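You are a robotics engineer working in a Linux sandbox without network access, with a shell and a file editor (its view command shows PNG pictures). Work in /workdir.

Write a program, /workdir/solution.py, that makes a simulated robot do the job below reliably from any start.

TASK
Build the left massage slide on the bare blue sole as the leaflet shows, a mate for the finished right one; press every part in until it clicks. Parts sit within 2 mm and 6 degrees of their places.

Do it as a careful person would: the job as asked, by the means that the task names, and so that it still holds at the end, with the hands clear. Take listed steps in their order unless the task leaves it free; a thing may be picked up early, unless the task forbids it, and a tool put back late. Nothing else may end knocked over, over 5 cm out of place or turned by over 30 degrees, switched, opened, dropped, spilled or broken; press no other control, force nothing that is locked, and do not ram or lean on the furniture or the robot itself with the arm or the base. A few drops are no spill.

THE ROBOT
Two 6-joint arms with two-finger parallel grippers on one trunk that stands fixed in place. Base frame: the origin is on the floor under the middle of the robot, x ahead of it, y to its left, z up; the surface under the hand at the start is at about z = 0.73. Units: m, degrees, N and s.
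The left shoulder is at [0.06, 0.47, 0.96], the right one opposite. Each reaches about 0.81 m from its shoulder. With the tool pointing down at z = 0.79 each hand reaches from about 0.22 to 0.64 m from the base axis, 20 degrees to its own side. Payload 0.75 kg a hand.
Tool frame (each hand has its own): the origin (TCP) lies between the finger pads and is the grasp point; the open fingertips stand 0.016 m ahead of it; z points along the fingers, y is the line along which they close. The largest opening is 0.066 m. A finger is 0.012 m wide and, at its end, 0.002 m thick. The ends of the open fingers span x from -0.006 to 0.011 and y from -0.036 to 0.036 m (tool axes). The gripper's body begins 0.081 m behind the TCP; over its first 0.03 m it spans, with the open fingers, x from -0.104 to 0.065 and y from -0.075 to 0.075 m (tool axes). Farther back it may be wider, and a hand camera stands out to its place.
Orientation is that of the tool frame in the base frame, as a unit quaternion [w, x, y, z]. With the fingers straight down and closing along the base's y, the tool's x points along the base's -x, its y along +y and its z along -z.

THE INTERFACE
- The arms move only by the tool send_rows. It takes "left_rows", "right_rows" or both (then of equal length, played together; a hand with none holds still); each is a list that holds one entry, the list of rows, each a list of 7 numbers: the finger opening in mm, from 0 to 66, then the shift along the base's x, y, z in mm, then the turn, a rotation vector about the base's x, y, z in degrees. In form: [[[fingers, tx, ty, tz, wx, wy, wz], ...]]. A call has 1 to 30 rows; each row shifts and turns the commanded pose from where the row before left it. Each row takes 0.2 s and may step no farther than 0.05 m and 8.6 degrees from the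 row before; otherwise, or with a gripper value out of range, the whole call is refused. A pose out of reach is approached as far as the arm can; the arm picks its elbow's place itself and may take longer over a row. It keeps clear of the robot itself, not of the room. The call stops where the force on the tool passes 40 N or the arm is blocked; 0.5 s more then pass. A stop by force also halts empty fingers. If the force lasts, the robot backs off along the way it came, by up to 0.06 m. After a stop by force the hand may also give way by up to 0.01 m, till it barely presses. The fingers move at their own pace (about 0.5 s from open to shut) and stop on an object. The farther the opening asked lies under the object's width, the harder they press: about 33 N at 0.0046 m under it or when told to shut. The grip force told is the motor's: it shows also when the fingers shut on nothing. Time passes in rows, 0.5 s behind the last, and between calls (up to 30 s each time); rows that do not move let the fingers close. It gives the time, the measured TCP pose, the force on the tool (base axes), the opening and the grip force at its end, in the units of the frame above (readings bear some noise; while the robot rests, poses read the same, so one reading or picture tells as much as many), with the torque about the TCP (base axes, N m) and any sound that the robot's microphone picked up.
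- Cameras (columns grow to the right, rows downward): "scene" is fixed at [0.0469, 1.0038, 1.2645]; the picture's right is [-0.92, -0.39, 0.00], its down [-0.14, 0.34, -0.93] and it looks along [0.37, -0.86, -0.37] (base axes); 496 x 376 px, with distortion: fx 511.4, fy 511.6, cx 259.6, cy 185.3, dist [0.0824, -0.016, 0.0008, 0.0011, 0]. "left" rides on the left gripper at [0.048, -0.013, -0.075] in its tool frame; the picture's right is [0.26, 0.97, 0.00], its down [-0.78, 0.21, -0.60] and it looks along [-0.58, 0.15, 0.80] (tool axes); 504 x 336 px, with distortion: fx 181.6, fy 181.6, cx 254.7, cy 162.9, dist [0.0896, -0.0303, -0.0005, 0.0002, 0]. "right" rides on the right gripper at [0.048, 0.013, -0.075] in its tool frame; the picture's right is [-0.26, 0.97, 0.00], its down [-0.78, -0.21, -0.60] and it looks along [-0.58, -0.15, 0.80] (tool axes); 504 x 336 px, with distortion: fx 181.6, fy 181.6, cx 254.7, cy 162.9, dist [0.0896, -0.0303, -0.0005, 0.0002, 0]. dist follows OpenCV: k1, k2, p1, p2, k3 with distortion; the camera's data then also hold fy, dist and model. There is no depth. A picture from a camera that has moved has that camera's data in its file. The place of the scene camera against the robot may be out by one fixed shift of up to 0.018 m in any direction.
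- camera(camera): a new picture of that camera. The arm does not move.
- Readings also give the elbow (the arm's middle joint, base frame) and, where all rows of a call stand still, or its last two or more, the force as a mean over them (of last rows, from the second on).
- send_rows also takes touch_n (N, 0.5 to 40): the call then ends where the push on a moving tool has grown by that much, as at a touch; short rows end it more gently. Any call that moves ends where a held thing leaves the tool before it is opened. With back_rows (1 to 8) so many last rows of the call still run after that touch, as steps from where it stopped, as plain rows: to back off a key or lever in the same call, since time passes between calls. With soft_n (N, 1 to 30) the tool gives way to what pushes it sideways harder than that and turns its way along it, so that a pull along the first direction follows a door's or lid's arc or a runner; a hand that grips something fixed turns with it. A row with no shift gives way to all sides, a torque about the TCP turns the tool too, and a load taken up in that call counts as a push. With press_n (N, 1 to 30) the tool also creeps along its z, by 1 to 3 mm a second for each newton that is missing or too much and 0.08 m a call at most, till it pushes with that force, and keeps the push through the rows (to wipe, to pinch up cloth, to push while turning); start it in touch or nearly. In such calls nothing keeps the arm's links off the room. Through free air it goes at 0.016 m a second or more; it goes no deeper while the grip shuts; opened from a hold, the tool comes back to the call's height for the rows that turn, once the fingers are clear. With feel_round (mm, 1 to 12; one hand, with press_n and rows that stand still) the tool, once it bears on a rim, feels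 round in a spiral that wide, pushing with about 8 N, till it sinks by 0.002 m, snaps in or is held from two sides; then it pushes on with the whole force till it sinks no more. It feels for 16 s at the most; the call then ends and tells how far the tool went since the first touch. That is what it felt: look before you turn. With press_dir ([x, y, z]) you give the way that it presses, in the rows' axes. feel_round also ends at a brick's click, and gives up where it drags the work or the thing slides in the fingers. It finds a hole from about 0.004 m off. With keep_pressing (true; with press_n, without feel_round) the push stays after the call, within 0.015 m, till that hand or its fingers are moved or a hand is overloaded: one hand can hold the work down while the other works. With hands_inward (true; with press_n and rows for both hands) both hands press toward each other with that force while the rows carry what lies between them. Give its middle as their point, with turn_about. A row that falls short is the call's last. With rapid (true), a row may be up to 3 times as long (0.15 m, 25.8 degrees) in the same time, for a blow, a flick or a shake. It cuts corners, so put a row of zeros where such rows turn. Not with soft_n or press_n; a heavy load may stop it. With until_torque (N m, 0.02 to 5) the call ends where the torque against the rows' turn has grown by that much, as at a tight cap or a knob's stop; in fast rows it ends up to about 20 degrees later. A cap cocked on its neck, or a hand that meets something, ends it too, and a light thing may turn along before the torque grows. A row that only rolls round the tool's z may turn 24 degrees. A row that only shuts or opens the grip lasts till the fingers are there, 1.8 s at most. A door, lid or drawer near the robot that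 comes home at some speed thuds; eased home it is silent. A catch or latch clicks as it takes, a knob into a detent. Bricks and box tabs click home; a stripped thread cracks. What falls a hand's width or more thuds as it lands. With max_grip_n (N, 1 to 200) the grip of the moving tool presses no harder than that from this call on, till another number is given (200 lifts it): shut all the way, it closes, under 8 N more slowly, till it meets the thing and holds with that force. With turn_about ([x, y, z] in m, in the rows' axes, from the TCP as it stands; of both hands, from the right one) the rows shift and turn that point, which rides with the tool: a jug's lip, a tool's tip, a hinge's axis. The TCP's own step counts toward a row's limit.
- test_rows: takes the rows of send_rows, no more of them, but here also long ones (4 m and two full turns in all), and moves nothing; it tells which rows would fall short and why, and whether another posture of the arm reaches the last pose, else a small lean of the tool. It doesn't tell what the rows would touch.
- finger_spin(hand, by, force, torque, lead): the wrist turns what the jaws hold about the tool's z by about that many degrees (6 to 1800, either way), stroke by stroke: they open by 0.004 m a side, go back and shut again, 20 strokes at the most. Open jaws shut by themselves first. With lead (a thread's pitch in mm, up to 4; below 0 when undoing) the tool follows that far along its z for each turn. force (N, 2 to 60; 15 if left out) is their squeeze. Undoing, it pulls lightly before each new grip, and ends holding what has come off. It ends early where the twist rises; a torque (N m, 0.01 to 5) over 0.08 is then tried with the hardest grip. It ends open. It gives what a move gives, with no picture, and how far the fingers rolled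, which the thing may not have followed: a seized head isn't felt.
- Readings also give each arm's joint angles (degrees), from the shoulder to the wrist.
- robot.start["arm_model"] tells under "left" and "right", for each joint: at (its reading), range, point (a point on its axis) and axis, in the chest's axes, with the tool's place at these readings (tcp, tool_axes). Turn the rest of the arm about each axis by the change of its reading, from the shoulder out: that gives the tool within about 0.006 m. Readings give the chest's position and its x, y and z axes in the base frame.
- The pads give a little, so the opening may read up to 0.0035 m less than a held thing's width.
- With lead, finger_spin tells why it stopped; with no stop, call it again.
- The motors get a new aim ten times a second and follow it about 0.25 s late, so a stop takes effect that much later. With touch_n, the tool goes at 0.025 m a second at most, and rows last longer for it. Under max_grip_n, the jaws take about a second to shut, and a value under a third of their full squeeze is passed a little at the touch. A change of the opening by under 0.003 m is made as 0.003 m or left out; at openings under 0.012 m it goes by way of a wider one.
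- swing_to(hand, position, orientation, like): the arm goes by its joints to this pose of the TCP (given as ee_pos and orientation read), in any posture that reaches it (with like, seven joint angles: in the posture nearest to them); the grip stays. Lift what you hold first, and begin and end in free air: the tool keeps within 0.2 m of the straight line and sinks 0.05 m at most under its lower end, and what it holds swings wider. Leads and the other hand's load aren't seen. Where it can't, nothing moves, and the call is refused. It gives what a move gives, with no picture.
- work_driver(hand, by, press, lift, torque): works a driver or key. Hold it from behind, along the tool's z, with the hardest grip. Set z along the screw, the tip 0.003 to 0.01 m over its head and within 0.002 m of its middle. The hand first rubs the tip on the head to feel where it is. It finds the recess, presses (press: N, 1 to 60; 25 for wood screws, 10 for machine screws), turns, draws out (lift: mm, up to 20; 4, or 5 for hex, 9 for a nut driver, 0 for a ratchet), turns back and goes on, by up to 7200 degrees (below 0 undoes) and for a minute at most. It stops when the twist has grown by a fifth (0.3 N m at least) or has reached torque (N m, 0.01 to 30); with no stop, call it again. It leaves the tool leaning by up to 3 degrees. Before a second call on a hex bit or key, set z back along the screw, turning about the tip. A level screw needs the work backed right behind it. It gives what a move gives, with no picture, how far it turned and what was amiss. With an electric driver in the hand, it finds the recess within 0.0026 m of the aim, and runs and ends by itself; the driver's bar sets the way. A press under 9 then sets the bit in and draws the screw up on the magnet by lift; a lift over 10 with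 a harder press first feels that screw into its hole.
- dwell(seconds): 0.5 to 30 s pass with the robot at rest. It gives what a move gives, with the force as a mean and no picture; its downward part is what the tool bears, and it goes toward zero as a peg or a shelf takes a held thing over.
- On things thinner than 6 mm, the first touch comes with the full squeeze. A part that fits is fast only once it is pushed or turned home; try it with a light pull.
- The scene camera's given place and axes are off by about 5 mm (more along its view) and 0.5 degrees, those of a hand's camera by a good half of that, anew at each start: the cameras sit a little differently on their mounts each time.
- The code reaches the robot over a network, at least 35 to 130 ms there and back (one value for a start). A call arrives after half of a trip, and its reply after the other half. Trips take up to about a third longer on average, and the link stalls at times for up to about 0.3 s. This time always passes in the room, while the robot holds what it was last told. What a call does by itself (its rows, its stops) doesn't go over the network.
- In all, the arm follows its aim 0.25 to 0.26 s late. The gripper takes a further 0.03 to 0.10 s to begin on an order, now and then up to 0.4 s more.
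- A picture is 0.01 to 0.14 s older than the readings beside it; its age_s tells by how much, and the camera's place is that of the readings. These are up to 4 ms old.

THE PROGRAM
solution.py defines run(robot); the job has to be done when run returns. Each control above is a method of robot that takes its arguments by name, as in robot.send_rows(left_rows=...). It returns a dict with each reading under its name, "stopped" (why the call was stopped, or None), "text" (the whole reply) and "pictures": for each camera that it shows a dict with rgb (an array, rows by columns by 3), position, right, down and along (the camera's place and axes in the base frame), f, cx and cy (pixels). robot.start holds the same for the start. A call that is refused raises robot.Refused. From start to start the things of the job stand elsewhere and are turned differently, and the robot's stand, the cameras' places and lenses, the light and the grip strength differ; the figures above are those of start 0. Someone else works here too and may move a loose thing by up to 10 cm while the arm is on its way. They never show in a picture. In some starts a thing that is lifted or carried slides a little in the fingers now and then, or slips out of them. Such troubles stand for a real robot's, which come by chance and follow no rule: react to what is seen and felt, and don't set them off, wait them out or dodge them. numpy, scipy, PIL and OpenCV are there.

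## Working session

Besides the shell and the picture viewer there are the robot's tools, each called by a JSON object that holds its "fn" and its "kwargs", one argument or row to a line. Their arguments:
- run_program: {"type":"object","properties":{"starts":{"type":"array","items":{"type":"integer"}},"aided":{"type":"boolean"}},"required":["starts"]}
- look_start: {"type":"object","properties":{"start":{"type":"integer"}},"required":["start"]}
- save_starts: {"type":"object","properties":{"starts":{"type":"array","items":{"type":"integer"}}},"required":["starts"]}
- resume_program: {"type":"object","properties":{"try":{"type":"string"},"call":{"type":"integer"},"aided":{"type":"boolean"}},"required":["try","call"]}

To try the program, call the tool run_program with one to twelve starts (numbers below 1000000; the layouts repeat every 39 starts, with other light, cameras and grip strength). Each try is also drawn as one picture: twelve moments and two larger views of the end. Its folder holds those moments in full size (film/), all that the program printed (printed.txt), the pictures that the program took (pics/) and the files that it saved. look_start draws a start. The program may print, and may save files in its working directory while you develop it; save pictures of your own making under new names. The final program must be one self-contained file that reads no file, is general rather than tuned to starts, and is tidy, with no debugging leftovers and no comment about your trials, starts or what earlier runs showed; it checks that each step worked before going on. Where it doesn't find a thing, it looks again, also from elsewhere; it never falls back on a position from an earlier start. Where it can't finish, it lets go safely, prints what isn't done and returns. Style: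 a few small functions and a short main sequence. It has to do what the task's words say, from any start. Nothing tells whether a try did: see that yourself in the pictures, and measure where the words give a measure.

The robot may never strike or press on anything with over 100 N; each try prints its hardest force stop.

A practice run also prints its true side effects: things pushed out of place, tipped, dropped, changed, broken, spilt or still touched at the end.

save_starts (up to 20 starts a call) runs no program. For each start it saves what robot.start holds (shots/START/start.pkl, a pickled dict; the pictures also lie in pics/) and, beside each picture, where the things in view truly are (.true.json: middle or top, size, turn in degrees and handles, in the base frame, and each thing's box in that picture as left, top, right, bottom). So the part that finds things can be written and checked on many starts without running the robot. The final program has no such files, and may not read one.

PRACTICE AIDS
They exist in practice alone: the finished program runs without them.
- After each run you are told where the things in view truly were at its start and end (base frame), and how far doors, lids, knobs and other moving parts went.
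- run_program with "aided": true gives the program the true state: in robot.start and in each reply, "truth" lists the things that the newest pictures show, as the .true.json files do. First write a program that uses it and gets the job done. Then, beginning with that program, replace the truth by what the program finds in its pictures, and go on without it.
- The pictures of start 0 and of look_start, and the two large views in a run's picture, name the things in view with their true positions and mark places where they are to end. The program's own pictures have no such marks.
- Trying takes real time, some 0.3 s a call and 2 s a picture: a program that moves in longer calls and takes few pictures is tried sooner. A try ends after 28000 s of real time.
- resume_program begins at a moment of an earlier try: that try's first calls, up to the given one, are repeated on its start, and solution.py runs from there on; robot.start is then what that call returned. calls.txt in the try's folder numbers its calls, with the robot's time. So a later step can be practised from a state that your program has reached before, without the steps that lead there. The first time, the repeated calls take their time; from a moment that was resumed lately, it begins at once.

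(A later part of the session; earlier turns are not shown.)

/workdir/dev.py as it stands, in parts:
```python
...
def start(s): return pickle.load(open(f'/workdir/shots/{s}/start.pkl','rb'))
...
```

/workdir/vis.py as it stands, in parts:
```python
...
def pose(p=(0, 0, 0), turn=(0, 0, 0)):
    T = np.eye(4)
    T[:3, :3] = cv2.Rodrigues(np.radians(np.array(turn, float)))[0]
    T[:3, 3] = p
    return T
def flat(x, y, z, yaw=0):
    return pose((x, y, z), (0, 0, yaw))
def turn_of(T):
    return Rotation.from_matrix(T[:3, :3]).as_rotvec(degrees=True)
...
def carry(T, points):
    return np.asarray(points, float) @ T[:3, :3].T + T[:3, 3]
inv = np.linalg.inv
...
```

View /workdir/v/m.png

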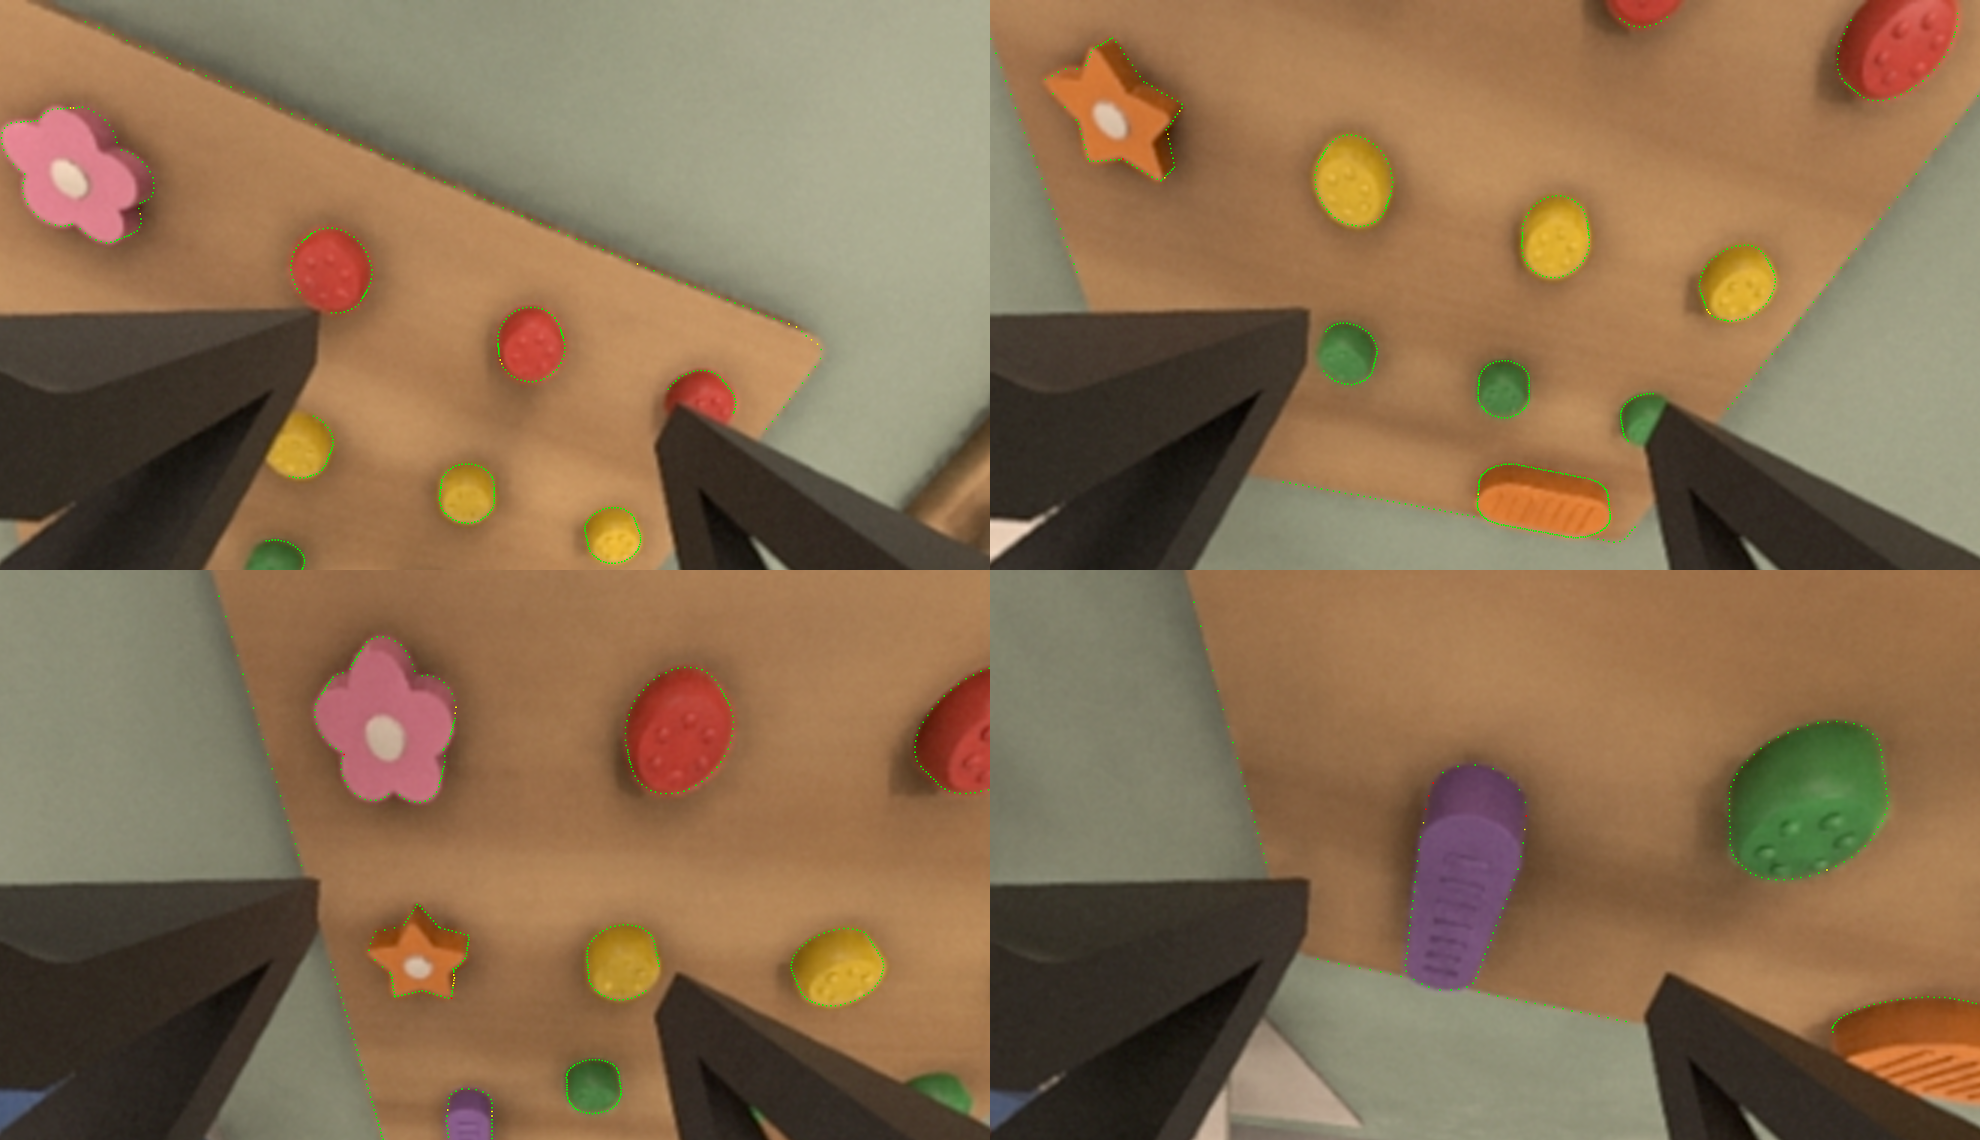

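```bash
cd /workdir && python - <<'EOF'
from dev import *
np.set_printoptions(precision=3,suppress=True,linewidth=170)
s=start(0);print(s.keys());print(s['text'][:1500])
for k,v in s['arm_model']['right'].items(): print(k,v)
for k,v in s['arm_model']['left'].items(): print(k,v)
L=pickle.load(open('runs/005_start0/log.pkl','rb'))
print(L[0].keys(),L[0]['text'])
EOF
sed -n 30,62p runs/005_start0/printed.txt; head -c 1500 runs/005_start0/calls.txt; ls runs/005_start0
```

```text
dict_keys(['stopped', 'text', 'time', 'left_ee_pos', 'left_orientation', 'left_contact_force', 'left_wrist_torque', 'left_finger_gap', 'left_finger_force', 'left_joint angles', 'left_elbow', 'right_ee_pos', 'right_orientation', 'right_contact_force', 'right_wrist_torque', 'right_finger_gap', 'right_finger_force', 'right_joint angles', 'right_elbow', 'chest position', 'chest axes', 'pictures', 'arm_model'])
time: 0.0
left_ee_pos: [0.3503, 0.2279, 1.0602]
left_orientation: [-0.005, 0.002, 1.0, 0.005]
left_contact_force: [-0.3, -0.7, 0.4]
left_wrist_torque: [0.0, 0.01, 0.02]
left_finger_gap: 0.066
left_finger_force: 0.0
left_joint angles: [39.8, 4.1, 0.0, 85.0, 0.0, 91.8, 39.6]
left_elbow: [0.1219, 0.4181, 1.2549]
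right_ee_pos: [0.3352, -0.1079, 1.01]
right_orientation: [-0.005, -0.002, 1.0, -0.007]
right_contact_force: [0.9, -0.4, 0.3]
right_wrist_torque: [0.02, -0.02, -0.02]
right_finger_gap: 0.066
right_finger_force: 0.0
right_joint angles: [52.8, 20.0, 0.0, 72.3, 0.0, 88.7, 52.5]
right_elbow: [0.156, -0.3442, 1.222]
chest position: [0.0, -0.0, 0.96]
chest axes: [[1.0, -0.0002, 0.0], [0.0002, 1.0, 0.0], [0.0, 0.0, 1.0]]
at [52.77, 19.99, 0.0, 72.28, -0.01, 88.72, 52.49]
range [[-175.0, 175.0], [-104.0, 70.0], [0.0, 0.0], [2.0, 178.0], [-175.0, 175.0], [-105.0, 126.0], [-175.0, 175.0]]
point [[0.06, -0.47, -0.0481], [0.06, -0.47, 0.0], [0.06, -0.47, 0.0], [0.1559, -0.3438, 0.2616], [0.2768, -0.1847, 0.2536], [0.3372, -0.1051, 0.2497], [0.3362, -0.1066, 0.145]]
axis [[0.0, 0.0, 1.0], [-0.7963, 0.605, 0.0], [0.0, 0.0, 0.0], [-0.7963, 0.605, 0.0], [0.6045, 0.7956, -0.0396], [-0.7963, 0.605, -0.0001], [-0.0103, -0.0139, -0.9999]]
slides [False, False, False, False, False, False, False]
tcp [0.3352, -0.1079, 0.05]
tool_axes [[-0.9999, -0.0041, 0.0096], [-0.0042, 0.9999, -0.0138], [-0.0096, -0.0138, -0.9999]]
at [39.82, 4.1, 0.0, 84.97, -0.02, 91.77, 39.63]
range [[-175.0, 175.0], [-104.0, 70.0], [0.0, 0.0], [2.0, 178.0], [-175.0, 175.0], [-105.0, 126.0], [-175.0, 175.0]]
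point [[0.06, 0.47, -0.048], [0.06, 0.47, 0.0], [0.06, 0.47, 0.0], [0.1221, 0.4182, 0.295], [0.2757, 0.2902, 0.2982], [0.3525, 0.2261, 0.2998], [0.3514, 0.2272, 0.1951]]
axis [[0.0, 0.0, -1.0], [0.6403, 0.7681, 0.0], [0.0, 0.0, 0.0], [0.6403, 0.7681, 0.0], [-0.768, 0.6403, -0.0162], [0.6403, 0.7681, 0.0003], [0.011, -0.0096, 0.9999]]
slides [False, False, False, False, False, False, False]
tcp [0.3504, 0.2281, 0.1001]
tool_axes [[-0.9999, 0.0024, 0.0102], [0.0025, 1.0, 0.0096], [-0.0102, 0.0096, -0.9999]]
dict_keys(['stopped', 'text', 'taken', 'pictures', 'tag', 'cmd', 'hand']) taken
move right [0.45, -0.08, 0.8] err [ -3.5  -5.3 -11.6] [-0.8  2.   0.2] None 0.066 [5.8, 4.6, -4.4]
move right [0.46, -0.02, 0.82] err [-1.8 -4.2  0.1] [-0.3  1.4  0.2] None 0.066 [-7.0, -6.8, 1.8]
move right [0.42, -0.16, 0.81] err [-2.6 -2.4 -7.8] [-1.1 -0.1  0.4] None 0.066 [7.1, 6.0, -3.8]
move right [0.42, -0.2, 0.83] err [-2.3 -2.3 -6.2] [-1.4  0.4  0.6] None 0.066 [7.2, 5.9, -3.1]
move right [0.52, -0.1, 0.86] err [-2.9 -4.1 -1.5] [0.2 0.6 0.1] None 0.066 [-7.4, -6.2, 0.0]
move right [0.5, -0.2, 0.9] err [ -2.4  -4.4 -10.8] [-0.5  1.   0. ] None 0.066 [5.0, 2.4, -2.4]
move right [0.42, -0.356, 0.85] err [-2.3 -1.4 -2. ] [0.3 1.2 0.1] None 0.066 [7.0, 2.5, -3.6]
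move right [0.42, -0.356, 0.8] err [-0.2 -1.2  7.2] [0.7 0.1 0.1] None 0.066 [0.5, -0.3, 2.7]
move right [0.45, -0.356, 0.8] err [-2.3 -3.1  0.4] [0.3 0.8 0.5] None 0.066 [4.3, 1.2, -3.4]
move right [0.42, -0.356, 0.81] err [ 25.8  -2.  -10.6] [  5.8  -7.4 -47.2] None 0.066 [3.8, 1.2, -3.4]
move right [0.42, -0.33, 0.8] err [ 26.6 -26.4   0.7] [ -9.4   6.6 -86.1] None 0.066 [4.6, 1.6, -2.0]
move right [0.42, -0.356, 0.86] err [ 26.6 -27.3   4.2] [-50.6  -2.2 -69.9] None 0.066 [-8.0, -3.4, 0.7]
move right [0.558, -0.387, 0.87] err [-21.9 -16.1  -2.2] [-49.9   4.3 -67.1] None 0.066 [-13.5, -3.2, 0.2]
move right [0.558, -0.387, 0.82] err [-19.6 -17.3  16.3] [-49.6   3.3 -68. ] None 0.0637 [-3.3, 0.1, 19.4]
move right [0.58, -0.387, 0.82] err [-26.  -18.6 -13.1] [-11.2   6.7 -83.4] None 0.066 [12.0, 3.7, -3.7]
move right [0.558, -0.387, 0.83] err [-22.  -16.4  -0.8] [-11.6  21.8 -79.8] None 0.066 [-13.3, -2.2, 1.1]
move right [0.55, -0.4, 0.83] err [-24.3 -16.3 -12.7] [  3.4   3.7 -83.1] None 0.066 [17.0, 1.9, -3.0]
move right [0.558, -0.387, 0.88] err [-22.8 -17.2 -13.1] [-38.9   5.7 -74.6] None 0.066 [14.9, 4.3, -2.2]
move right [0.657, -0.356, 0.84] err [-64.7 -31.   14.1] [-22.6   8.3 -84.4] None 0.066 [-6.3, -2.8, 0.3]
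move right [0.657, -0.356, 0.79] err [-67.9 -32.8   6.7] [-23.3   8.5 -84. ] None 0.066 [10.9, 3.1, -1.8]
move right [0.5, -0.35, 0.95] err [-59.5 -31.5   3.4] [-54.3  11.5 -67.5] None 0.066 [10.9, 3.9, -1.4]
move left [0.58, 0.21, 0.88] err [-2.9  3.9 -2.5] [-0.5  0.5  0.5] None 0.066 [-9.7, 4.2, -0.5]
move left [0.58, 0.21, 0.82] err [-0.6  1.9  3. ] [-0.6  0.2  0.1] None 0.066 [1.2, 0.2, 2.5]
move left [0.55, 0.15, 0.79] err [-3.5 -0.2  0.5] [-0.4  0.4 -0. ] None 0.066 [-1.6, 0.8, 2.0]
move left [0.56, 0.26, 0.79] err [ -4.3   2.8 -13.1] [ 0.2  1.4 -0.1] None 0.066 [8.4, -4.2, -4.8]
move left [0.65, 0.14, 0.8] err [-4.4  3.5 -4.5] [-0.1  0.9 -0.1] None 0.066 [-9.1, 5.5, 3.0]
move left [0.655, 0.13, 0.775] err [-4.   4.3 -5. ] [-0.1  0.6 -0.1] None 0.066 [-10.6, 7.3, 3.0]
move left [0.68, 0.24, 0.78] err [ -6.6  -4.  -16.4] [-0.2  1.  -0.4] None 0.066 [11.8, -7.0, -3.5]
move left [0.63, 0.22, 0.775] err [ -2.    7.2 -11.8] [-0.2  1.3  0.6] None 0.0658 [10.8, -4.5, -1.2]
move left [0.58, 0.14, 0.77] err [-4.5  2.9 -3. ] [-0.2  0.7 -0.3] None 0.066 [-8.8, 5.1, 2.2]
move left [0.52, 0.135, 0.77] err [-2.   3.7 -1.2] [-0.  -0.1 -0.1] None 0.066 [-8.3, 5.8, 1.9]
move left [0.55, 0.2, 0.8] err [ -5.2   2.5 -14.9] [ 0.1  2.3 -0.2] None 0.066 [8.9, -4.7, -4.2]
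move left [0.58, 0.24, 0.8] err [-3.5 -0.8 -2.3] [ 0.4  0.1 -0.4] None 0.066 [-9.8, 5.2, 0.9]
1 2.2 s send_rows
2 4.6 s send_rows
3 5.7 s send_rows
4 5.8 s camera
5 6.8 s send_rows
6 7.0 s camera
7 8.2 s send_rows
8 8.5 s camera
9 9.7 s send_rows
10 9.9 s camera
11 10.9 s send_rows
12 11.0 s camera
13 12.3 s send_rows
14 12.4 s camera
15 13.6 s send_rows
16 13.7 s camera
17 15.0 s send_rows
18 15.1 s camera
19 16.3 s send_rows
20 16.4 s camera
21 17.7 s send_rows
22 17.8 s camera
23 19.1 s send_rows
24 19.2 s camera
25 20.4 s send_rows
26 20.6 s camera
27 21.6 s send_rows
28 21.7 s camera
29 23.0 s send_rows
30 23.1 s camera
31 24.4 s send_rows
32 24.5 s camera
33 25.7 s send_rows
34 25.8 s camera
35 27.0 s send_rows
36 27.2 s camera
37 28.4 s send_rows
38 28.5 s camera
39 29.8 s send_rows
40 29.9 s camera
41 31.1 s send_rows
42 31.2 s camera
43 32.5 s send_rows
44 32.6 s camera
45 33.8 s send_rows
46 34.0 s camera
47 36.6 s send_rows
48 36.7 s camera
49 38.0 s send_rows
50 38.1 s camera
51 39.3 s send_rows
52 39.4 s camera
53 41.1 s send_rows
54 41.2 s camera
55 43.8 s send_rows
56 44.0 s camera
57 45.6 s send_rows
58 45.8 s camera
59 50.8 s send_rows
60 50.9 s camera
61 52.4 s send_rows
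62 52.5 s camera
63 56.1 s send_rows
64 56.3 s camera
65 57.9 s send_rows
66 60.1 s send_rows
67 60.3 s camera
68 61.5 s send_rows
69 61.7 s camera
70 63.6 s send_rows
71 63.9 s camera
72 64.7 s send_rows
73 64.8 s camera
74 65.7 s send_rows
75 65.9 s camera
76 69.6 s send_rows
77 69.7 s camera
78 71.3 s send_rows
79 71.4 s camera
80 72.6 s send_rows
81 72.8 s camera
82 74.6 s send_rcalls.txt
film
film.png
log.pkl
pics
printed.txt
solution.py
```

```bash
cd /workdir && sed -n 70,130p runs/005_start0/printed.txt | cut -c1-150
```

```text
move left [0.55  0.21  0.821] err [ -6.9   3.3 -18.2] [ 0.5  1.8 -0.1] None 0.066 [0.0, -0.9, -5.0]
move left [0.55  0.21  0.824] err [ -7.    3.2 -17.7] [ 0.5  1.8 -0.1] None 0.066 [1.5, -2.0, -5.1]
move left [0.55  0.21  0.821] err [ -6.5   3.  -14. ] [ 0.5  1.8 -0.1] None 0.066 [3.0, -1.3, -2.4]
move left [0.55  0.21  0.818] err [ -5.3   2.4 -10.3] [0.3 1.4 0. ] None 0.066 [2.1, -1.1, -0.9]
move left [0.55  0.21  0.815] err [-4.1  1.6 -6.9] [-0.   1.1 -0. ] None 0.066 [1.7, 0.8, 0.1]
move left [0.55  0.21  0.812] err [-3.1  1.1 -3.6] [-0.2  0.9 -0.1] None 0.066 [-0.6, 0.0, 0.7]
move left [0.55  0.21  0.809] err [-2.4  0.5 -0.2] [-0.3  0.5 -0.1] None 0.066 [-0.3, 0.3, 2.1]
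move left [0.55  0.21  0.806] err [-1.3 -0.1  1.8] [-0.5  0.2 -0.1] None 0.066 [0.6, 0.0, 2.2]
move left [0.55  0.21  0.803] err [-1.  -0.2  1.5] [-0.5  0.2 -0.1] None 0.066 [-0.7, 0.3, 2.6]
move left [0.55 0.21 0.8 ] err [-1.  -0.2  1.5] [-0.5  0.2 -0.2] None 0.066 [-0.1, -0.1, 2.8]
move left [0.553 0.21  0.8  ] err [-4.2  0.  -1.4] [-0.5  0.4 -0.2] None 0.066 [-7.6, 3.7, 1.2]
move left [0.556 0.21  0.8  ] err [-3.9  1.2 -1.4] [-0.4  0.3 -0.1] None 0.066 [-7.7, 4.0, 1.1]
move left [0.559 0.21  0.8  ] err [-4.2  0.8 -1.8] [-0.4  0.4 -0.1] None 0.066 [-7.4, 4.2, 1.9]
move left [0.562 0.21  0.8  ] err [-4.   0.9 -1.1] [-0.4  0.3 -0.1] None 0.066 [-8.0, 3.6, 0.6]
move left [0.565 0.21  0.8  ] err [-4.2  0.5 -1.2] [-0.4  0.3  0. ] None 0.066 [-7.3, 3.9, 1.3]
move left [0.568 0.21  0.8  ] err [-4.   0.9 -1.2] [-0.4  0.3  0. ] None 0.066 [-7.5, 4.1, 1.0]
move left [0.571 0.21  0.8  ] err [-4.5  1.5 -2. ] [-0.4  0.4 -0.1] None 0.066 [-8.4, 3.7, 1.8]
move left [0.574 0.21  0.8  ] err [-4.8  0.6 -1.9] [-0.4  0.4 -0.1] None 0.066 [-9.3, 3.9, 1.8]
move left [0.571 0.21  0.8  ] err [-1.8  0.6 -2.1] [-0.4  0.4 -0.1] None 0.066 [2.3, -2.0, 2.3]
move left [0.568 0.21  0.8  ] err [-2.8  2.7 -7.3] [-0.   0.9 -0. ] None 0.066 [5.4, -2.6, -0.8]
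move left [0.565 0.21  0.8  ] err [ -2.2   4.  -10.6] [-0.   1.2  0.1] None 0.066 [6.3, -4.1, -1.6]
move left [0.562 0.21  0.8  ] err [ -3.5   3.9 -14.3] [0.1 1.5 0.2] None 0.066 [8.4, -3.9, -2.9]
move left [0.559 0.21  0.8  ] err [ -4.2   4.7 -15.8] [0.2 1.7 0.1] None 0.066 [8.6, -4.9, -4.7]
move left [0.556 0.21  0.8  ] err [ -4.    5.4 -15.7] [0.2 1.7 0.1] None 0.066 [8.9, -4.8, -4.5]
move left [0.553 0.21  0.8  ] err [ -3.7   4.  -15.1] [0.2 1.6 0.1] None 0.066 [8.5, -5.9, -4.0]
move left [0.55 0.21 0.8 ] err [ -3.7   4.7 -15. ] [0.1 1.6 0.2] None 0.066 [8.9, -4.8, -3.0]
move left [0.55  0.213 0.8  ] err [ -5.    2.6 -14.6] [0.2 1.6 0.1] None 0.066 [8.7, -5.2, -4.2]
move left [0.55  0.216 0.8  ] err [ -5.7   2.  -14.9] [ 0.3  1.6 -0. ] None 0.066 [9.1, -5.4, -3.7]
move left [0.55  0.219 0.8  ] err [ -5.6   1.9 -15.1] [ 0.3  1.6 -0. ] None 0.066 [8.6, -5.2, -3.5]
move left [0.55  0.222 0.8  ] err [ -5.9   2.1 -14.4] [ 0.3  1.6 -0. ] None 0.066 [8.3, -4.9, -4.2]
move left [0.55  0.225 0.8  ] err [ -5.4   1.4 -14. ] [ 0.3  1.6 -0. ] None 0.066 [8.5, -4.0, -3.9]
move left [0.55  0.228 0.8  ] err [ -4.4   1.8 -13.5] [ 0.2  1.5 -0.1] None 0.066 [7.8, -4.7, -3.6]
move left [0.55  0.231 0.8  ] err [ -5.4   1.6 -13.9] [ 0.3  1.6 -0. ] None 0.066 [8.9, -4.4, -2.8]
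move left [0.55  0.234 0.8  ] err [ -4.8   1.2 -13.7] [ 0.3  1.6 -0. ] None 0.066 [8.3, -4.5, -3.8]
move left [0.55  0.231 0.8  ] err [ -4.8   4.2 -13.5] [ 0.2  1.5 -0. ] None 0.066 [5.0, -2.6, -4.1]
move left [0.55  0.228 0.8  ] err [ -5.6   5.2 -13. ] [0.  1.5 0.1] None 0.066 [-2.0, 1.6, -2.6]
move left [0.55  0.225 0.8  ] err [ -4.8   4.5 -10.6] [-0.   1.3  0.1] None 0.066 [-2.5, 2.3, -2.7]
move left [0.55  0.222 0.8  ] err [-5.1  4.  -9.2] [-0.2  1.1  0. ] None 0.066 [-3.1, 1.5, -2.3]
move left [0.55  0.219 0.8  ] err [-4.9  4.  -7.4] [-0.2  1.1  0. ] None 0.066 [-3.1, 2.6, -0.5]
move left [0.55  0.216 0.8  ] err [-4.6  4.4 -5.9] [-0.3  1.   0. ] None 0.066 [-4.3, 3.9, 0.1]
move left [0.55  0.213 0.8  ] err [-3.4  4.4 -3.2] [-0.4  0.7  0.2] None 0.066 [-6.2, 4.0, 0.6]
move left [0.55 0.21 0.8 ] err [-2.5  3.5 -1.1] [-0.4  0.4  0.2] None 0.066 [-6.9, 4.2, 2.2]
```

```bash
cd /workdir && cat > arm.py <<'EOF'
from vis import *
JOINTS = [0, 1, 3, 4, 5, 6]
PLAY = np.array([0.2, 0.85, 0.45, 0.18, 0.22, 0.18])

def tool_pose(x, y, z, yaw, tilt):
    return flat(x, y, z, yaw) @ pose(turn=(0, 180 - tilt, 0))
def apart(A, B):
    return np.r_[A[:3, 3] - B[:3, 3], turn_of(A @ inv(B))]

class Arm:
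    def __init__(self, robot, side):
        self.robot, self.side = robot, side
        m = robot.start['arm_model'][side]
        chest = np.array(robot.start['chest position'])
        self.at, self.axes = np.array(m['at'])[JOINTS], np.array(m['axis'])[JOINTS]
        self.axes /= np.linalg.norm(self.axes, axis=1, keepdims=True)
        self.points = (np.array(m['point'])[JOINTS] + chest) * 1000
        self.home = pose((m['tcp'] + chest) * 1000, Rotation.from_matrix(np.array(m['tool_axes']).T).as_rotvec(degrees=True))
        self.slack, self.opening = np.zeros(6), 66
        self.read(robot.start)
    def forward(self, q):
        T, axes, points = np.eye(4), [], []
        for axis, point, angle in zip(self.axes, self.points, q - self.at):
            axes.append(T[:3, :3] @ axis)
            points.append(carry(T, point))
            T = T @ pose(point, axis * angle) @ pose(-point)
        T = T @ self.home
        return T, np.c_[np.radians(np.cross(axes, T[:3, 3] - points)), axes].T
    def solve(self, target, q):
        for _ in range(25):
            T, J = self.forward(q)
            step = np.linalg.solve(J, apart(target, T))
            q = q + step / max(1, abs(step).max() / 15)
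            if abs(step).max() < 0.002: break
        return q
    def read(self, reply):
        self.reply = reply
        w, *v = reply[self.side + '_orientation']
        self.tool = pose(np.array(reply[self.side + '_ee_pos']) * 1000, Rotation.from_quat([*v, w]).as_rotvec(degrees=True))
        self.gap = reply[self.side + '_finger_gap'] * 1000
        self.q = self.solve(self.tool, np.array(reply[self.side + '_joint angles'])[JOINTS])
    def send(self, step, rows=1, rest=0, **options):
        rows = [[self.opening, *(step / rows)]] * rows + [[self.opening] + [0] * 6] * rest
        self.read(self.robot.send_rows(**{self.side + '_rows': [[list(map(float, r)) for r in rows]]}, **options))
    def step(self, target, speed=35, **options):
        q = self.q
        dq = self.solve(target, q) - q
        way = np.where(abs(dq) > 0.03, np.sign(dq), self.slack)
        aim = q + self.slack * PLAY
        new = q + dq + way * PLAY
        d = apart(self.forward(new)[0], self.forward(aim)[0])
        self.send(d, int(max(np.linalg.norm(d[:3]) / speed, np.linalg.norm(d[3:]) / 7)) + 1, **options)
        self.slack = np.clip((new - self.q) / PLAY, -1, 1)
    def go(self, target, within=3, **options):
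        errs=[]
        for _ in range(5):
            self.step(target, **options)
            e = apart(target, self.tool); errs.append(e)
            if np.linalg.norm(e * (1, 1, 1, 1, 1, 1)) < within: break
        return errs
EOF
cat > solution.py <<'EOF'
import sys; sys.path.insert(0,'/workdir')
from arm import *
import pickle
np.set_printoptions(precision=2,suppress=True,linewidth=170)
def run(robot):
    L,R=Arm(robot,'left'),Arm(robot,'right')
    out=[]
    for a,s in((L,1),(R,-1)):
        for P in[(350,s*250,860,0,0),(400,s*30,860,-s*55,0),(420,-s*50,860,-s*80,25),(660,s*190,860,0,30)]:
            a.go(tool_pose(*P),5)
            q0=a.q.copy();c=q0.copy();rec=[]
            for k in(2.5,-2.5,2.5,-2.5):
                n=q0+k*np.array([.5,1,1,.5,.5,.5]);a.send(apart(a.forward(n)[0],a.forward(c)[0]),4);c=n
                rec.append(c-a.q)
            rec=np.array(rec);print(a.side,P,'half',(rec[2]-rec[1])/2,(rec[2]-rec[3])/2)
            a.slack=-np.ones(6)
        a.go(tool_pose(300,s*300,950,0,0),10)
    rng=np.random.default_rng(0)
    T0=tool_pose(400,-30,850,-70,20);L.go(T0,1)
    for i in range(8):
        T=pose(rng.normal(size=3)*(1,1,1))@T0
        e=L.go(T,0.5);print([np.round(x[:3],1).tolist() for x in e],e[-1][3:])
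    print(L.reply['text'])
    L.go(tool_pose(300,300,950,0,0),10)
    R.go(tool_pose(450,-356,860,11,30),10)
    d=apart(tool_pose(420,-356,870,60,20),R.tool)
    print(robot.test_rows(right_rows=[[[66,*(d/9)]]*9])['text'])
    d=apart(tool_pose(420,-356,810,60,20),R.tool)
    print(robot.test_rows(right_rows=[[[66,*(d/9)]]*9]))
    R.step(tool_pose(420,-356,870,60,20));print(R.reply['text'][:400])
EOF
```

```text
(no output)
```

{"fn": "run_program", "kwargs": {
  "starts": [0,1,2]
}}

```text
start 0: the program ran to its end; ended at 126 s after 101 calls; force stops 0; side effects: none; picture: runs/006_start0/film.png
truly, at the start (base frame, m): bare blue sole middle [0.451, -0.105, 0.74], turned 177.0 degrees; heel cushion middle [0.657, -0.356, 0.74], turned 167.0 degrees; arch pad middle [0.683, 0.246, 0.743], turned 173.0 degrees; toe ridge middle [0.655, 0.129, 0.742], turned 173.0 degrees; red massage stud middle [0.536, 0.283, 0.743], turned 173.0 degrees; yellow massage stud middle [0.586, 0.278, 0.743], turned 173.0 degrees; red massage stud middle [0.531, 0.234, 0.743], turned 173.0 degrees; yellow massage stud middle [0.58, 0.228, 0.743], turned 173.0 degrees; green massage stud middle [0.636, 0.272, 0.743], turned 173.0 degrees; yellow massage stud middle [0.575, 0.178, 0.743], turned 173.0 degrees; green massage stud middle [0.63, 0.222, 0.743], turned 173.0 degrees; red massage stud middle [0.525, 0.184, 0.743], turned 173.0 degrees; green massage stud middle [0.624, 0.173, 0.743], turned 173.0 degrees; low slide strap middle [0.42, -0.356, 0.756], turned -169.0 degrees; tall slide strap middle [0.558, -0.387, 0.764], turned -178.0 degrees; flower charm middle [0.519, 0.134, 0.742], turned 173.0 degrees
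truly, at the end (base frame, m): bare blue sole middle [0.451, -0.105, 0.74], turned 177.0 degrees; heel cushion middle [0.657, -0.356, 0.74], turned 167.0 degrees; arch pad middle [0.683, 0.246, 0.743], turned 173.0 degrees; toe ridge middle [0.655, 0.129, 0.742], turned 173.0 degrees; red massage stud middle [0.536, 0.283, 0.743], turned 173.0 degrees; yellow massage stud middle [0.586, 0.278, 0.743], turned 173.0 degrees; red massage stud middle [0.531, 0.234, 0.743], turned 173.0 degrees; yellow massage stud middle [0.58, 0.228, 0.743], turned 173.0 degrees; green massage stud middle [0.636, 0.272, 0.743], turned 173.0 degrees; yellow massage stud middle [0.575, 0.178, 0.743], turned 173.0 degrees; green massage stud middle [0.63, 0.222, 0.743], turned 173.0 degrees; red massage stud middle [0.525, 0.184, 0.743], turned 173.0 degrees; green massage stud middle [0.624, 0.173, 0.743], turned 173.0 degrees; low slide strap middle [0.42, -0.356, 0.756], turned -169.0 degrees; tall slide strap middle [0.558, -0.387, 0.764], turned -178.0 degrees; flower charm middle [0.519, 0.134, 0.742], turned 173.0 degrees
half [ 0.11  1.4  -0.33  0.09  0.4   0.01] [ 0.12  1.43 -0.4  -0.03  0.49  0.17]
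right (420, 50, 860, 80, 25) half [0.15 1.2  0.04 0.06 0.26 0.19] [0.16 1.22 0.08 0.07 0.1  0.08]
right (660, -190, 860, 0, 30) half [ 0.1   1.46 -0.48  0.21  0.47 -0.23] [ 0.08  1.36 -0.49  0.33  0.45 -0.37]
[[-0.4, 1.1, -1.7], [0.5, -2.3, 2.6], [-1.4, 1.2, -1.3], [0.2, -0.3, -0.1], [0.5, -0.6, 0.3]] [-0.33  0.08  0.12]
[[-1.1, 1.5, -1.1], [-0.8, 0.6, -1.8], [-1.3, 0.5, -0.9], [1.1, -1.7, 2.8], [0.1, 0.1, 0.3]] [-0.02  0.13  0.13]
[[0.4, -0.4, 1.9], [-0.1, 0.3, -0.4], [-0.3, 0.4, -1.0], [-0.2, -0.1, -1.4], [1.3, -1.0, 1.8]] [-0.3  -0.11 -0.01]
[[-0.6, 0.4, -0.3], [1.1, 0.8, 0.3], [1.6, -0.6, 1.4], [-0.2, -1.9, 0.5], [-0.6, -0.3, -1.5]] [-0.05 -0.12  0.17]
[[0.2, -0.3, 1.1], [-0.5, 1.0, -2.5], [0.2, -0.5, 0.9], [0.4, 0.1, -1.0], [0.2, 0.1, -1.2]] [0.08 0.07 0.15]
[[0.1, 0.5, -0.4], [-0.2, -0.9, 2.2], [0.2, 1.0, -0.7], [-0.5, 1.0, -0.8], [2.9, -3.7, 6.1]] [-1.08 -0.41  0.02]
[[-1.1, -0.3, 0.8], [-0.2, -1.2, 1.4], [1.3, -1.4, 0.7], [-0.8, 0.5, -1.6], [1.2, -0.3, 1.3]] [-0.15 -0.49  0.07]
[[1.7, -0.8, 1.0], [-2.0, 1.0, -0.8], [-0.9, 0.4, 0.1], [0.6, 0.5, 0.6], [1.5, -1.0, 2.1]] [-0.16 -0.37 -0.21]
time: 117.5
left_ee_pos: [0.3999, -0.0297, 0.8483]
left_orientation: [0.139, 0.563, 0.808, -0.1]
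left_contact_force: [6.7, -9.6, -2.4]
left_wrist_torque: [0.07, 0.13, 0.0]
left_finger_gap: 0.066
left_finger_force: 0.1
left_joint angles: [54.0, 45.1, 0.0, 63.0, 6.8, 53.2, -19.0]
left_elbow: [0.21, 0.2638, 1.13]
right_ee_pos: [0.2969, -0.3009, 0.9518]
right_orientation: [0.002, -0.002, 1.0, 0.0]
right_contact_force: [-0.2, -0.2, 0.8]
right_wrist_torque: [-0.01, -0.01, -0.02]
right_finger_gap: 0.066
right_finger_force: 0.0
right_joint angles: [35.6, -8.8, 0.0, 121.1, -0.1, 67.5, 35.4]
right_elbow: [0.071, -0.462, 1.2659]
left joints allow a turn about the tool's z of: [150.0, -190.0]
chest position: [0.0, -0.0, 0.96]
chest axes: [[1.0, 0.0, 0.0], [0.0, 1.0, 0.0], [0.0, 0.0, 1.0]]
every row is in reach
{'stopped': None, 'text': 'every row is in reach', 'every row is in reach': '', 'pictures': {}}
time: 125.5
left_ee_pos: [0.2984, 0.3031, 0.9499]
left_orientation: [-0.001, -0.001, 1.0, 0.004]
left_contact_force: [-0.1, 0.9, 2.6]
left_wrist_torque: [0.16, 0.1, -0.02]
left_finger_gap: 0.066
left_finger_force: 0.0
left_joint angles: [35.2, -8.3, 0.0, 121.0, -0.3, 67.7, 35.4]
left_elbow: [0.0729, 0.461, 1.2649]
right_ee_pos: [0.4179, -0.3568, 0.8671]
right_orientation: [0.15, -0.49, 0.853, 0.09

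start 1: the program ran to its end; ended at 117 s after 101 calls; force stops 0; side effects: none; picture: runs/006_start1/film.png
truly, at the start (base frame, m): bare blue sole middle [0.452, -0.106, 0.74], turned -166.0 degrees; heel cushion middle [0.641, -0.354, 0.74], turned 165.0 degrees; arch pad middle [0.498, 0.216, 0.743], turned 168.0 degrees; toe ridge middle [0.459, 0.101, 0.742], turned 168.0 degrees; red massage stud middle [0.356, 0.266, 0.743], turned 168.0 degrees; yellow massage stud middle [0.405, 0.256, 0.743], turned 168.0 degrees; red massage stud middle [0.346, 0.217, 0.743], turned 168.0 degrees; yellow massage stud middle [0.394, 0.207, 0.743], turned 168.0 degrees; green massage stud middle [0.454, 0.246, 0.743], turned 168.0 degrees; yellow massage stud middle [0.384, 0.158, 0.743], turned 168.0 degrees; green massage stud middle [0.443, 0.197, 0.743], turned 168.0 degrees; red massage stud middle [0.335, 0.169, 0.743], turned 168.0 degrees; green massage stud middle [0.433, 0.148, 0.743], turned 168.0 degrees; low slide strap middle [0.498, -0.325, 0.756], turned -163.0 degrees; tall slide strap middle [0.41, -0.415, 0.764], turned 147.0 degrees; flower charm middle [0.324, 0.12, 0.742], turned 168.0 degrees
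truly, at the end (base frame, m): bare blue sole middle [0.452, -0.106, 0.74], turned -166.0 degrees; heel cushion middle [0.641, -0.354, 0.74], turned 165.0 degrees; arch pad middle [0.498, 0.216, 0.743], turned 168.0 degrees; toe ridge middle [0.459, 0.101, 0.742], turned 168.0 degrees; red massage stud middle [0.356, 0.266, 0.743], turned 168.0 degrees; yellow massage stud middle [0.405, 0.256, 0.743], turned 168.0 degrees; red massage stud middle [0.346, 0.217, 0.743], turned 168.0 degrees; yellow massage stud middle [0.394, 0.207, 0.743], turned 168.0 degrees; green massage stud middle [0.454, 0.246, 0.743], turned 168.0 degrees; yellow massage stud middle [0.384, 0.158, 0.743], turned 168.0 degrees; green massage stud middle [0.443, 0.197, 0.743], turned 168.0 degrees; red massage stud middle [0.335, 0.169, 0.743], turned 168.0 degrees; green massage stud middle [0.433, 0.148, 0.743], turned 168.0 degrees; low slide strap middle [0.498, -0.325, 0.756], turned -163.0 degrees; tall slide strap middle [0.41, -0.415, 0.764], turned 147.0 degrees; flower charm middle [0.324, 0.12, 0.742], turned 168.0 degrees
  0.27  0.25] [ 0.09  1.3  -0.18  0.22  0.35  0.16]
right (420, 50, 860, 80, 25) half [ 0.06  1.41 -0.38  0.22  0.66  0.04] [ 0.07  1.42 -0.29  0.24  0.61  0.03]
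right (660, -190, 860, 0, 30) half [ 0.12  1.44 -0.54  0.31  0.63 -0.38] [ 0.01  1.19 -0.21  0.45  0.37 -0.42]
[[-0.8, -0.1, -0.9], [-1.0, -0.6, -0.4], [-0.6, -0.6, -0.2], [1.2, 1.6, -1.5], [-0.8, 1.3, -0.4]] [ 0.23  0.21 -0.12]
[[0.1, -0.2, -0.2], [0.8, 0.7, -0.5], [0.5, 0.9, -0.6], [-0.2, -1.2, -0.3], [0.1, -1.0, 1.4]] [-0.02 -0.3   0.04]
[[-0.1, -0.9, 0.7], [-2.1, 0.4, -1.7], [-0.1, 1.6, -1.8], [1.2, -3.0, 2.8], [0.0, -1.4, 1.1]] [-0.31 -0.1   0.09]
[[-0.9, 1.3, -0.2], [0.4, 0.8, 0.3], [-0.3, -0.4, 0.4], [1.1, -0.9, 0.6], [0.4, 0.2, -0.4]] [ 0.19 -0.04 -0.08]
[[-0.5, 1.8, -0.9], [1.2, -0.3, 1.0], [-1.8, 0.4, -1.4], [-0.4, 0.9, -1.0], [-0.0, -0.6, 0.9]] [-0.17  0.08 -0.03]
[[0.3, -1.7, 1.1], [0.4, -0.2, 0.2], [-0.1, 1.2, -0.4], [0.3, -0.6, 2.2], [0.3, -0.7, 1.3]] [-0.23 -0.04 -0.18]
[[-1.5, 0.1, 0.6], [0.6, -1.1, 0.6], [0.5, 0.9, -0.7], [-0.4, 0.7, -1.8], [-0.9, -1.2, 2.7]] [ 0.07  0.19 -0.13]
[[2.2, -0.2, -0.3], [-0.1, 0.1, -0.5], [-0.2, 0.0, -1.3], [-0.4, 0.6, -0.4], [1.5, -1.7, 1.9]] [-0.35 -0.35  0.12]
time: 110.0
left_ee_pos: [0.3999, -0.029, 0.8485]
left_orientation: [0.138, 0.566, 0.807, -0.099]
left_contact_force: [-3.4, 4.2, 2.4]
left_wrist_torque: [-0.1, -0.08, 0.01]
left_finger_gap: 0.066
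left_finger_force: 0.0
left_joint angles: [53.9, 45.1, 0.0, 62.8, 6.8, 53.6, -19.4]
left_elbow: [0.21, 0.2639, 1.129]
right_ee_pos: [0.2958, -0.3007, 0.9518]
right_orientation: [-0.002, 0.002, 1.0, 0.001]
right_contact_force: [-0.9, -0.1, 0.7]
right_wrist_torque: [-0.04, 0.03, 0.0]
right_finger_gap: 0.066
right_finger_force: 0.1
right_joint angles: [35.5, -8.7, 0.0, 121.1, 0.2, 67.8, 35.7]
right_elbow: [0.071, -0.462, 1.2662]
left joints allow a turn about the tool's z of: [150.0, -190.0]
chest position: [-0.0001, -0.0, 0.9599]
chest axes: [[1.0, 0.0, 0.0], [0.0, 1.0, 0.0], [0.0, 0.0, 1.0]]
every row is in reach
{'stopped': None, 'text': 'every row is in reach', 'every row is in reach': '', 'pictures': {}}
time: 117.3
left_ee_pos: [0.2981, 0.3017, 0.9501]
left_orientation: [-0.003, -0.001, 1.0, 0.004]
left_contact_force: [-0.9, -0.8, 2.7]
left_wrist_torque: [0.18, 0.08, -0.05]
left_finger_gap: 0.066
left_finger_force: 0.2
left_joint angles: [35.4, -8.1, 0.0, 120.8, -0.2, 67.9, 35.6]
left_elbow: [0.0739, 0.4598, 1.2652]
right_ee_pos: [0.4224, -0.3571, 0.8771]
right_orientation: [0.161, -0.489, 0.852,

start 2: the program ran to its end; ended at 119 s after 100 calls; force stops 0; side effects: none; picture: runs/006_start2/film.png
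truly, at the start (base frame, m): bare blue sole middle [0.5, -0.082, 0.74], turned -172.0 degrees; heel cushion middle [0.633, -0.354, 0.74], turned 147.0 degrees; arch pad middle [0.61, 0.24, 0.743], turned 164.0 degrees; toe ridge middle [0.563, 0.128, 0.742], turned 164.0 degrees; red massage stud middle [0.471, 0.3, 0.743], turned 164.0 degrees; yellow massage stud middle [0.519, 0.286, 0.743], turned 164.0 degrees; red massage stud middle [0.458, 0.252, 0.743], turned 164.0 degrees; yellow massage stud middle [0.506, 0.238, 0.743], turned 164.0 degrees; green massage stud middle [0.567, 0.273, 0.743], turned 164.0 degrees; yellow massage stud middle [0.492, 0.19, 0.743], turned 164.0 degrees; green massage stud middle [0.554, 0.225, 0.743], turned 164.0 degrees; red massage stud middle [0.444, 0.204, 0.743], turned 164.0 degrees; green massage stud middle [0.54, 0.176, 0.743], turned 164.0 degrees; low slide strap middle [0.508, -0.329, 0.756], turned -178.0 degrees; tall slide strap middle [0.491, -0.392, 0.764], turned -176.0 degrees; flower charm middle [0.43, 0.156, 0.742], turned 164.0 degrees
truly, at the end (base frame, m): bare blue sole middle [0.5, -0.082, 0.74], turned -172.0 degrees; heel cushion middle [0.633, -0.354, 0.74], turned 147.0 degrees; arch pad middle [0.61, 0.24, 0.743], turned 164.0 degrees; toe ridge middle [0.563, 0.128, 0.742], turned 164.0 degrees; red massage stud middle [0.471, 0.3, 0.743], turned 164.0 degrees; yellow massage stud middle [0.519, 0.286, 0.743], turned 164.0 degrees; red massage stud middle [0.458, 0.252, 0.743], turned 164.0 degrees; yellow massage stud middle [0.506, 0.238, 0.743], turned 164.0 degrees; green massage stud middle [0.567, 0.273, 0.743], turned 164.0 degrees; yellow massage stud middle [0.492, 0.19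, 0.743], turned 164.0 degrees; green massage stud middle [0.554, 0.225, 0.743], turned 164.0 degrees; red massage stud middle [0.444, 0.204, 0.743], turned 164.0 degrees; green massage stud middle [0.54, 0.176, 0.743], turned 164.0 degrees; low slide strap middle [0.508, -0.329, 0.756], turned -178.0 degrees; tall slide strap middle [0.491, -0.392, 0.764], turned -176.0 degrees; flower charm middle [0.43, 0.156, 0.742], turned 164.0 degrees
 0.25 0.27 0.13 0.27] [ 0.04  1.74 -0.77  0.36  0.58  0.07]
right (420, 50, 860, 80, 25) half [ 0.05  1.28 -0.1   0.16  0.35  0.01] [0.06 1.11 0.22 0.12 0.31 0.02]
right (660, -190, 860, 0, 30) half [-0.    1.64 -1.03  0.23  0.69 -0.15] [-0.14  1.4  -0.55  0.43  0.54 -0.3 ]
[[-0.1, -2.3, 1.4], [-0.7, -0.6, -2.4], [0.2, 1.3, -2.4], [-1.0, 0.7, 0.3], [0.6, -0.8, 1.3]] [-0.16 -0.07  0.09]
[[-0.5, 1.6, -1.5], [-0.9, 1.1, 0.1], [-0.1, -0.2, 1.2], [0.2, -0.3, 0.9], [-1.3, -0.6, -0.2]] [-0.01  0.11 -0.02]
[[0.8, -0.5, -0.7], [0.4, -1.0, -0.5], [-1.1, -0.7, -1.6], [-0.5, 0.7, -0.9], [0.6, 0.1, 0.3]] [-0.14 -0.11 -0.16]
[[-0.3, -1.0, 1.0], [-0.2, 0.6, 0.8], [0.9, -0.6, 1.4], [-0.7, 1.0, -0.8], [0.2, 1.2, -1.3]] [ 0.22 -0.22 -0.21]
[[0.5, 0.6, -0.0], [1.0, 0.4, 1.1], [0.3, -0.4, 0.1], [0.2, -0.6, -0.0], [0.1, -0.6, -0.1]] [ 0.01  0.07 -0.27]
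[[0.4, 1.1, -2.8], [-0.3, 0.3, -1.7], [-0.3, -0.5, 2.0], [-1.3, -0.2, 1.8], [0.4, -0.0, 1.6]] [-0.03 -0.16 -0.08]
[[-0.4, 0.3, 1.5], [-0.3, -0.5, -0.7], [1.4, -0.4, -0.1], [0.7, 0.5, -0.6], [0.2, 0.5, -0.7]] [0.22 0.24 0.03]
[[0.9, -0.1, -1.3], [-0.2, 0.6, -0.3], [-1.6, 0.9, -0.6], [0.7, 0.3, 2.7], [0.4, -0.5, 0.7]] [ 0.02 -0.08 -0.15]
time: 111.2
left_ee_pos: [0.401, -0.0302, 0.8497]
left_orientation: [0.142, 0.564, 0.808, -0.1]
left_contact_force: [7.1, -11.1, -1.8]
left_wrist_torque: [-0.02, -0.12, 0.04]
left_finger_gap: 0.0659
left_finger_force: 0.1
left_joint angles: [53.9, 45.0, 0.0, 63.0, 6.9, 53.0, -19.1]
left_elbow: [0.21, 0.2651, 1.1301]
right_ee_pos: [0.2957, -0.3007, 0.952]
right_orientation: [-0.003, 0.002, 1.0, 0.001]
right_contact_force: [-0.8, -0.8, 0.6]
right_wrist_torque: [-0.06, -0.05, 0.01]
right_finger_gap: 0.0659
right_finger_force: 0.0
right_joint angles: [35.5, -8.8, 0.0, 121.0, 0.3, 67.9, 35.5]
right_elbow: [0.071, -0.462, 1.2659]
left joints allow a turn about the tool's z of: [150.0, -190.0]
chest position: [-0.0001, 0.0, 0.9601]
chest axes: [[1.0, 0.0, 0.0], [0.0, 1.0, 0.0], [0.0, 0.0, 1.0]]
every row is in reach
{'stopped': None, 'text': 'every row is in reach', 'every row is in reach': '', 'pictures': {}}
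time: 119.0
left_ee_pos: [0.2975, 0.3024, 0.9496]
left_orientation: [-0.004, -0.003, 1.0, 0.004]
left_contact_force: [-0.1, -0.6, 2.5]
left_wrist_torque: [0.12, 0.11, -0.05]
left_finger_gap: 0.0659
left_finger_force: 0.0
left_joint angles: [35.2, -8.2, 0.0, 120.9, 0.0, 67.9, 35.6]
left_elbow: [0.0731, 0.4608, 1.2649]
right_ee_pos: [0.4195, -0.3557, 0.8702]
right_orientation: [0.151, -0.489, 0.854,
```

```bash
cd /workdir && cat > rec.py <<'EOF'
import pickle,time
class Rec:
    """development wrapper: logs every call"""
    def __init__(s,robot): s.r=robot;s.start=robot.start;s.Refused=robot.Refused;s.log=[('start',{},robot.start)]
    def __getattr__(s,name):
        f=getattr(s.r,name)
        def call(**kw):
            r=f(**kw);s.log.append((name,kw,r));return r
        return call
    def note(s,*a): s.log.append(('note',a,None))
    def save(s): pickle.dump(s.log,open('log.pkl','wb'))
EOF
cat > solution.py <<'EOF'
import sys; sys.path.insert(0,'/workdir')
from arm import *
from rec import Rec
np.set_printoptions(precision=2,suppress=True,linewidth=170)
def run(robot):
    robot=Rec(robot)
    L,R=Arm(robot,'left'),Arm(robot,'right')
    R.go(tool_pose(300,-400,950,0,0),10)
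    L.go(tool_pose(440,-70,860,-60,28),10)
    L.go(tool_pose(440,-70,800,-60,28),5)
    robot.note('zero')
    for i in range(4): L.send(np.zeros(6))
    for j,size in((0,.1),(1,.3),(2,.25),(3,.15),(4,.15)):
        robot.note('joint',j)
        J=L.forward(L.q)[1]
        for k in [-1]*10+[1]*12+[-1]*(8 if j in(1,2) else 2):
            L.send(J[:,j]*size*k)
            if j<3: robot.camera(camera='left')
        if j in(1,2): L.send(J[:,j]*size*6)
    robot.save()
EOF
```

```text
(no output)
```

{"fn": "run_program", "kwargs": {
  "starts": [0]
}}

```text
start 0: the program ran to its end; ended at 134 s after 226 calls; force stops 0; side effects: none; picture: runs/007_start0/film.png
truly, at the start (base frame, m): bare blue sole middle [0.451, -0.105, 0.74], turned 177.0 degrees; heel cushion middle [0.657, -0.356, 0.74], turned 167.0 degrees; arch pad middle [0.683, 0.246, 0.743], turned 173.0 degrees; toe ridge middle [0.655, 0.129, 0.742], turned 173.0 degrees; red massage stud middle [0.536, 0.283, 0.743], turned 173.0 degrees; yellow massage stud middle [0.586, 0.278, 0.743], turned 173.0 degrees; red massage stud middle [0.531, 0.234, 0.743], turned 173.0 degrees; yellow massage stud middle [0.58, 0.228, 0.743], turned 173.0 degrees; green massage stud middle [0.636, 0.272, 0.743], turned 173.0 degrees; yellow massage stud middle [0.575, 0.178, 0.743], turned 173.0 degrees; green massage stud middle [0.63, 0.222, 0.743], turned 173.0 degrees; red massage stud middle [0.525, 0.184, 0.743], turned 173.0 degrees; green massage stud middle [0.624, 0.173, 0.743], turned 173.0 degrees; low slide strap middle [0.42, -0.356, 0.756], turned -169.0 degrees; tall slide strap middle [0.558, -0.387, 0.764], turned -178.0 degrees; flower charm middle [0.519, 0.134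, 0.742], turned 173.0 degrees
truly, at the end (base frame, m): bare blue sole middle [0.451, -0.105, 0.74], turned 177.0 degrees; heel cushion middle [0.657, -0.356, 0.74], turned 167.0 degrees; arch pad middle [0.683, 0.246, 0.743], turned 173.0 degrees; toe ridge middle [0.655, 0.129, 0.742], turned 173.0 degrees; red massage stud middle [0.536, 0.283, 0.743], turned 173.0 degrees; yellow massage stud middle [0.586, 0.278, 0.743], turned 173.0 degrees; red massage stud middle [0.531, 0.234, 0.743], turned 173.0 degrees; yellow massage stud middle [0.58, 0.228, 0.743], turned 173.0 degrees; green massage stud middle [0.636, 0.272, 0.743], turned 173.0 degrees; yellow massage stud middle [0.575, 0.178, 0.743], turned 173.0 degrees; green massage stud middle [0.63, 0.222, 0.743], turned 173.0 degrees; red massage stud middle [0.525, 0.184, 0.743], turned 173.0 degrees; green massage stud middle [0.624, 0.173, 0.743], turned 173.0 degrees; low slide strap middle [0.42, -0.356, 0.756], turned -169.0 degrees; tall slide strap middle [0.558, -0.387, 0.764], turned -178.0 degrees; flower charm middle [0.519, 0.134, 0.742], turned 173.0 degrees
```

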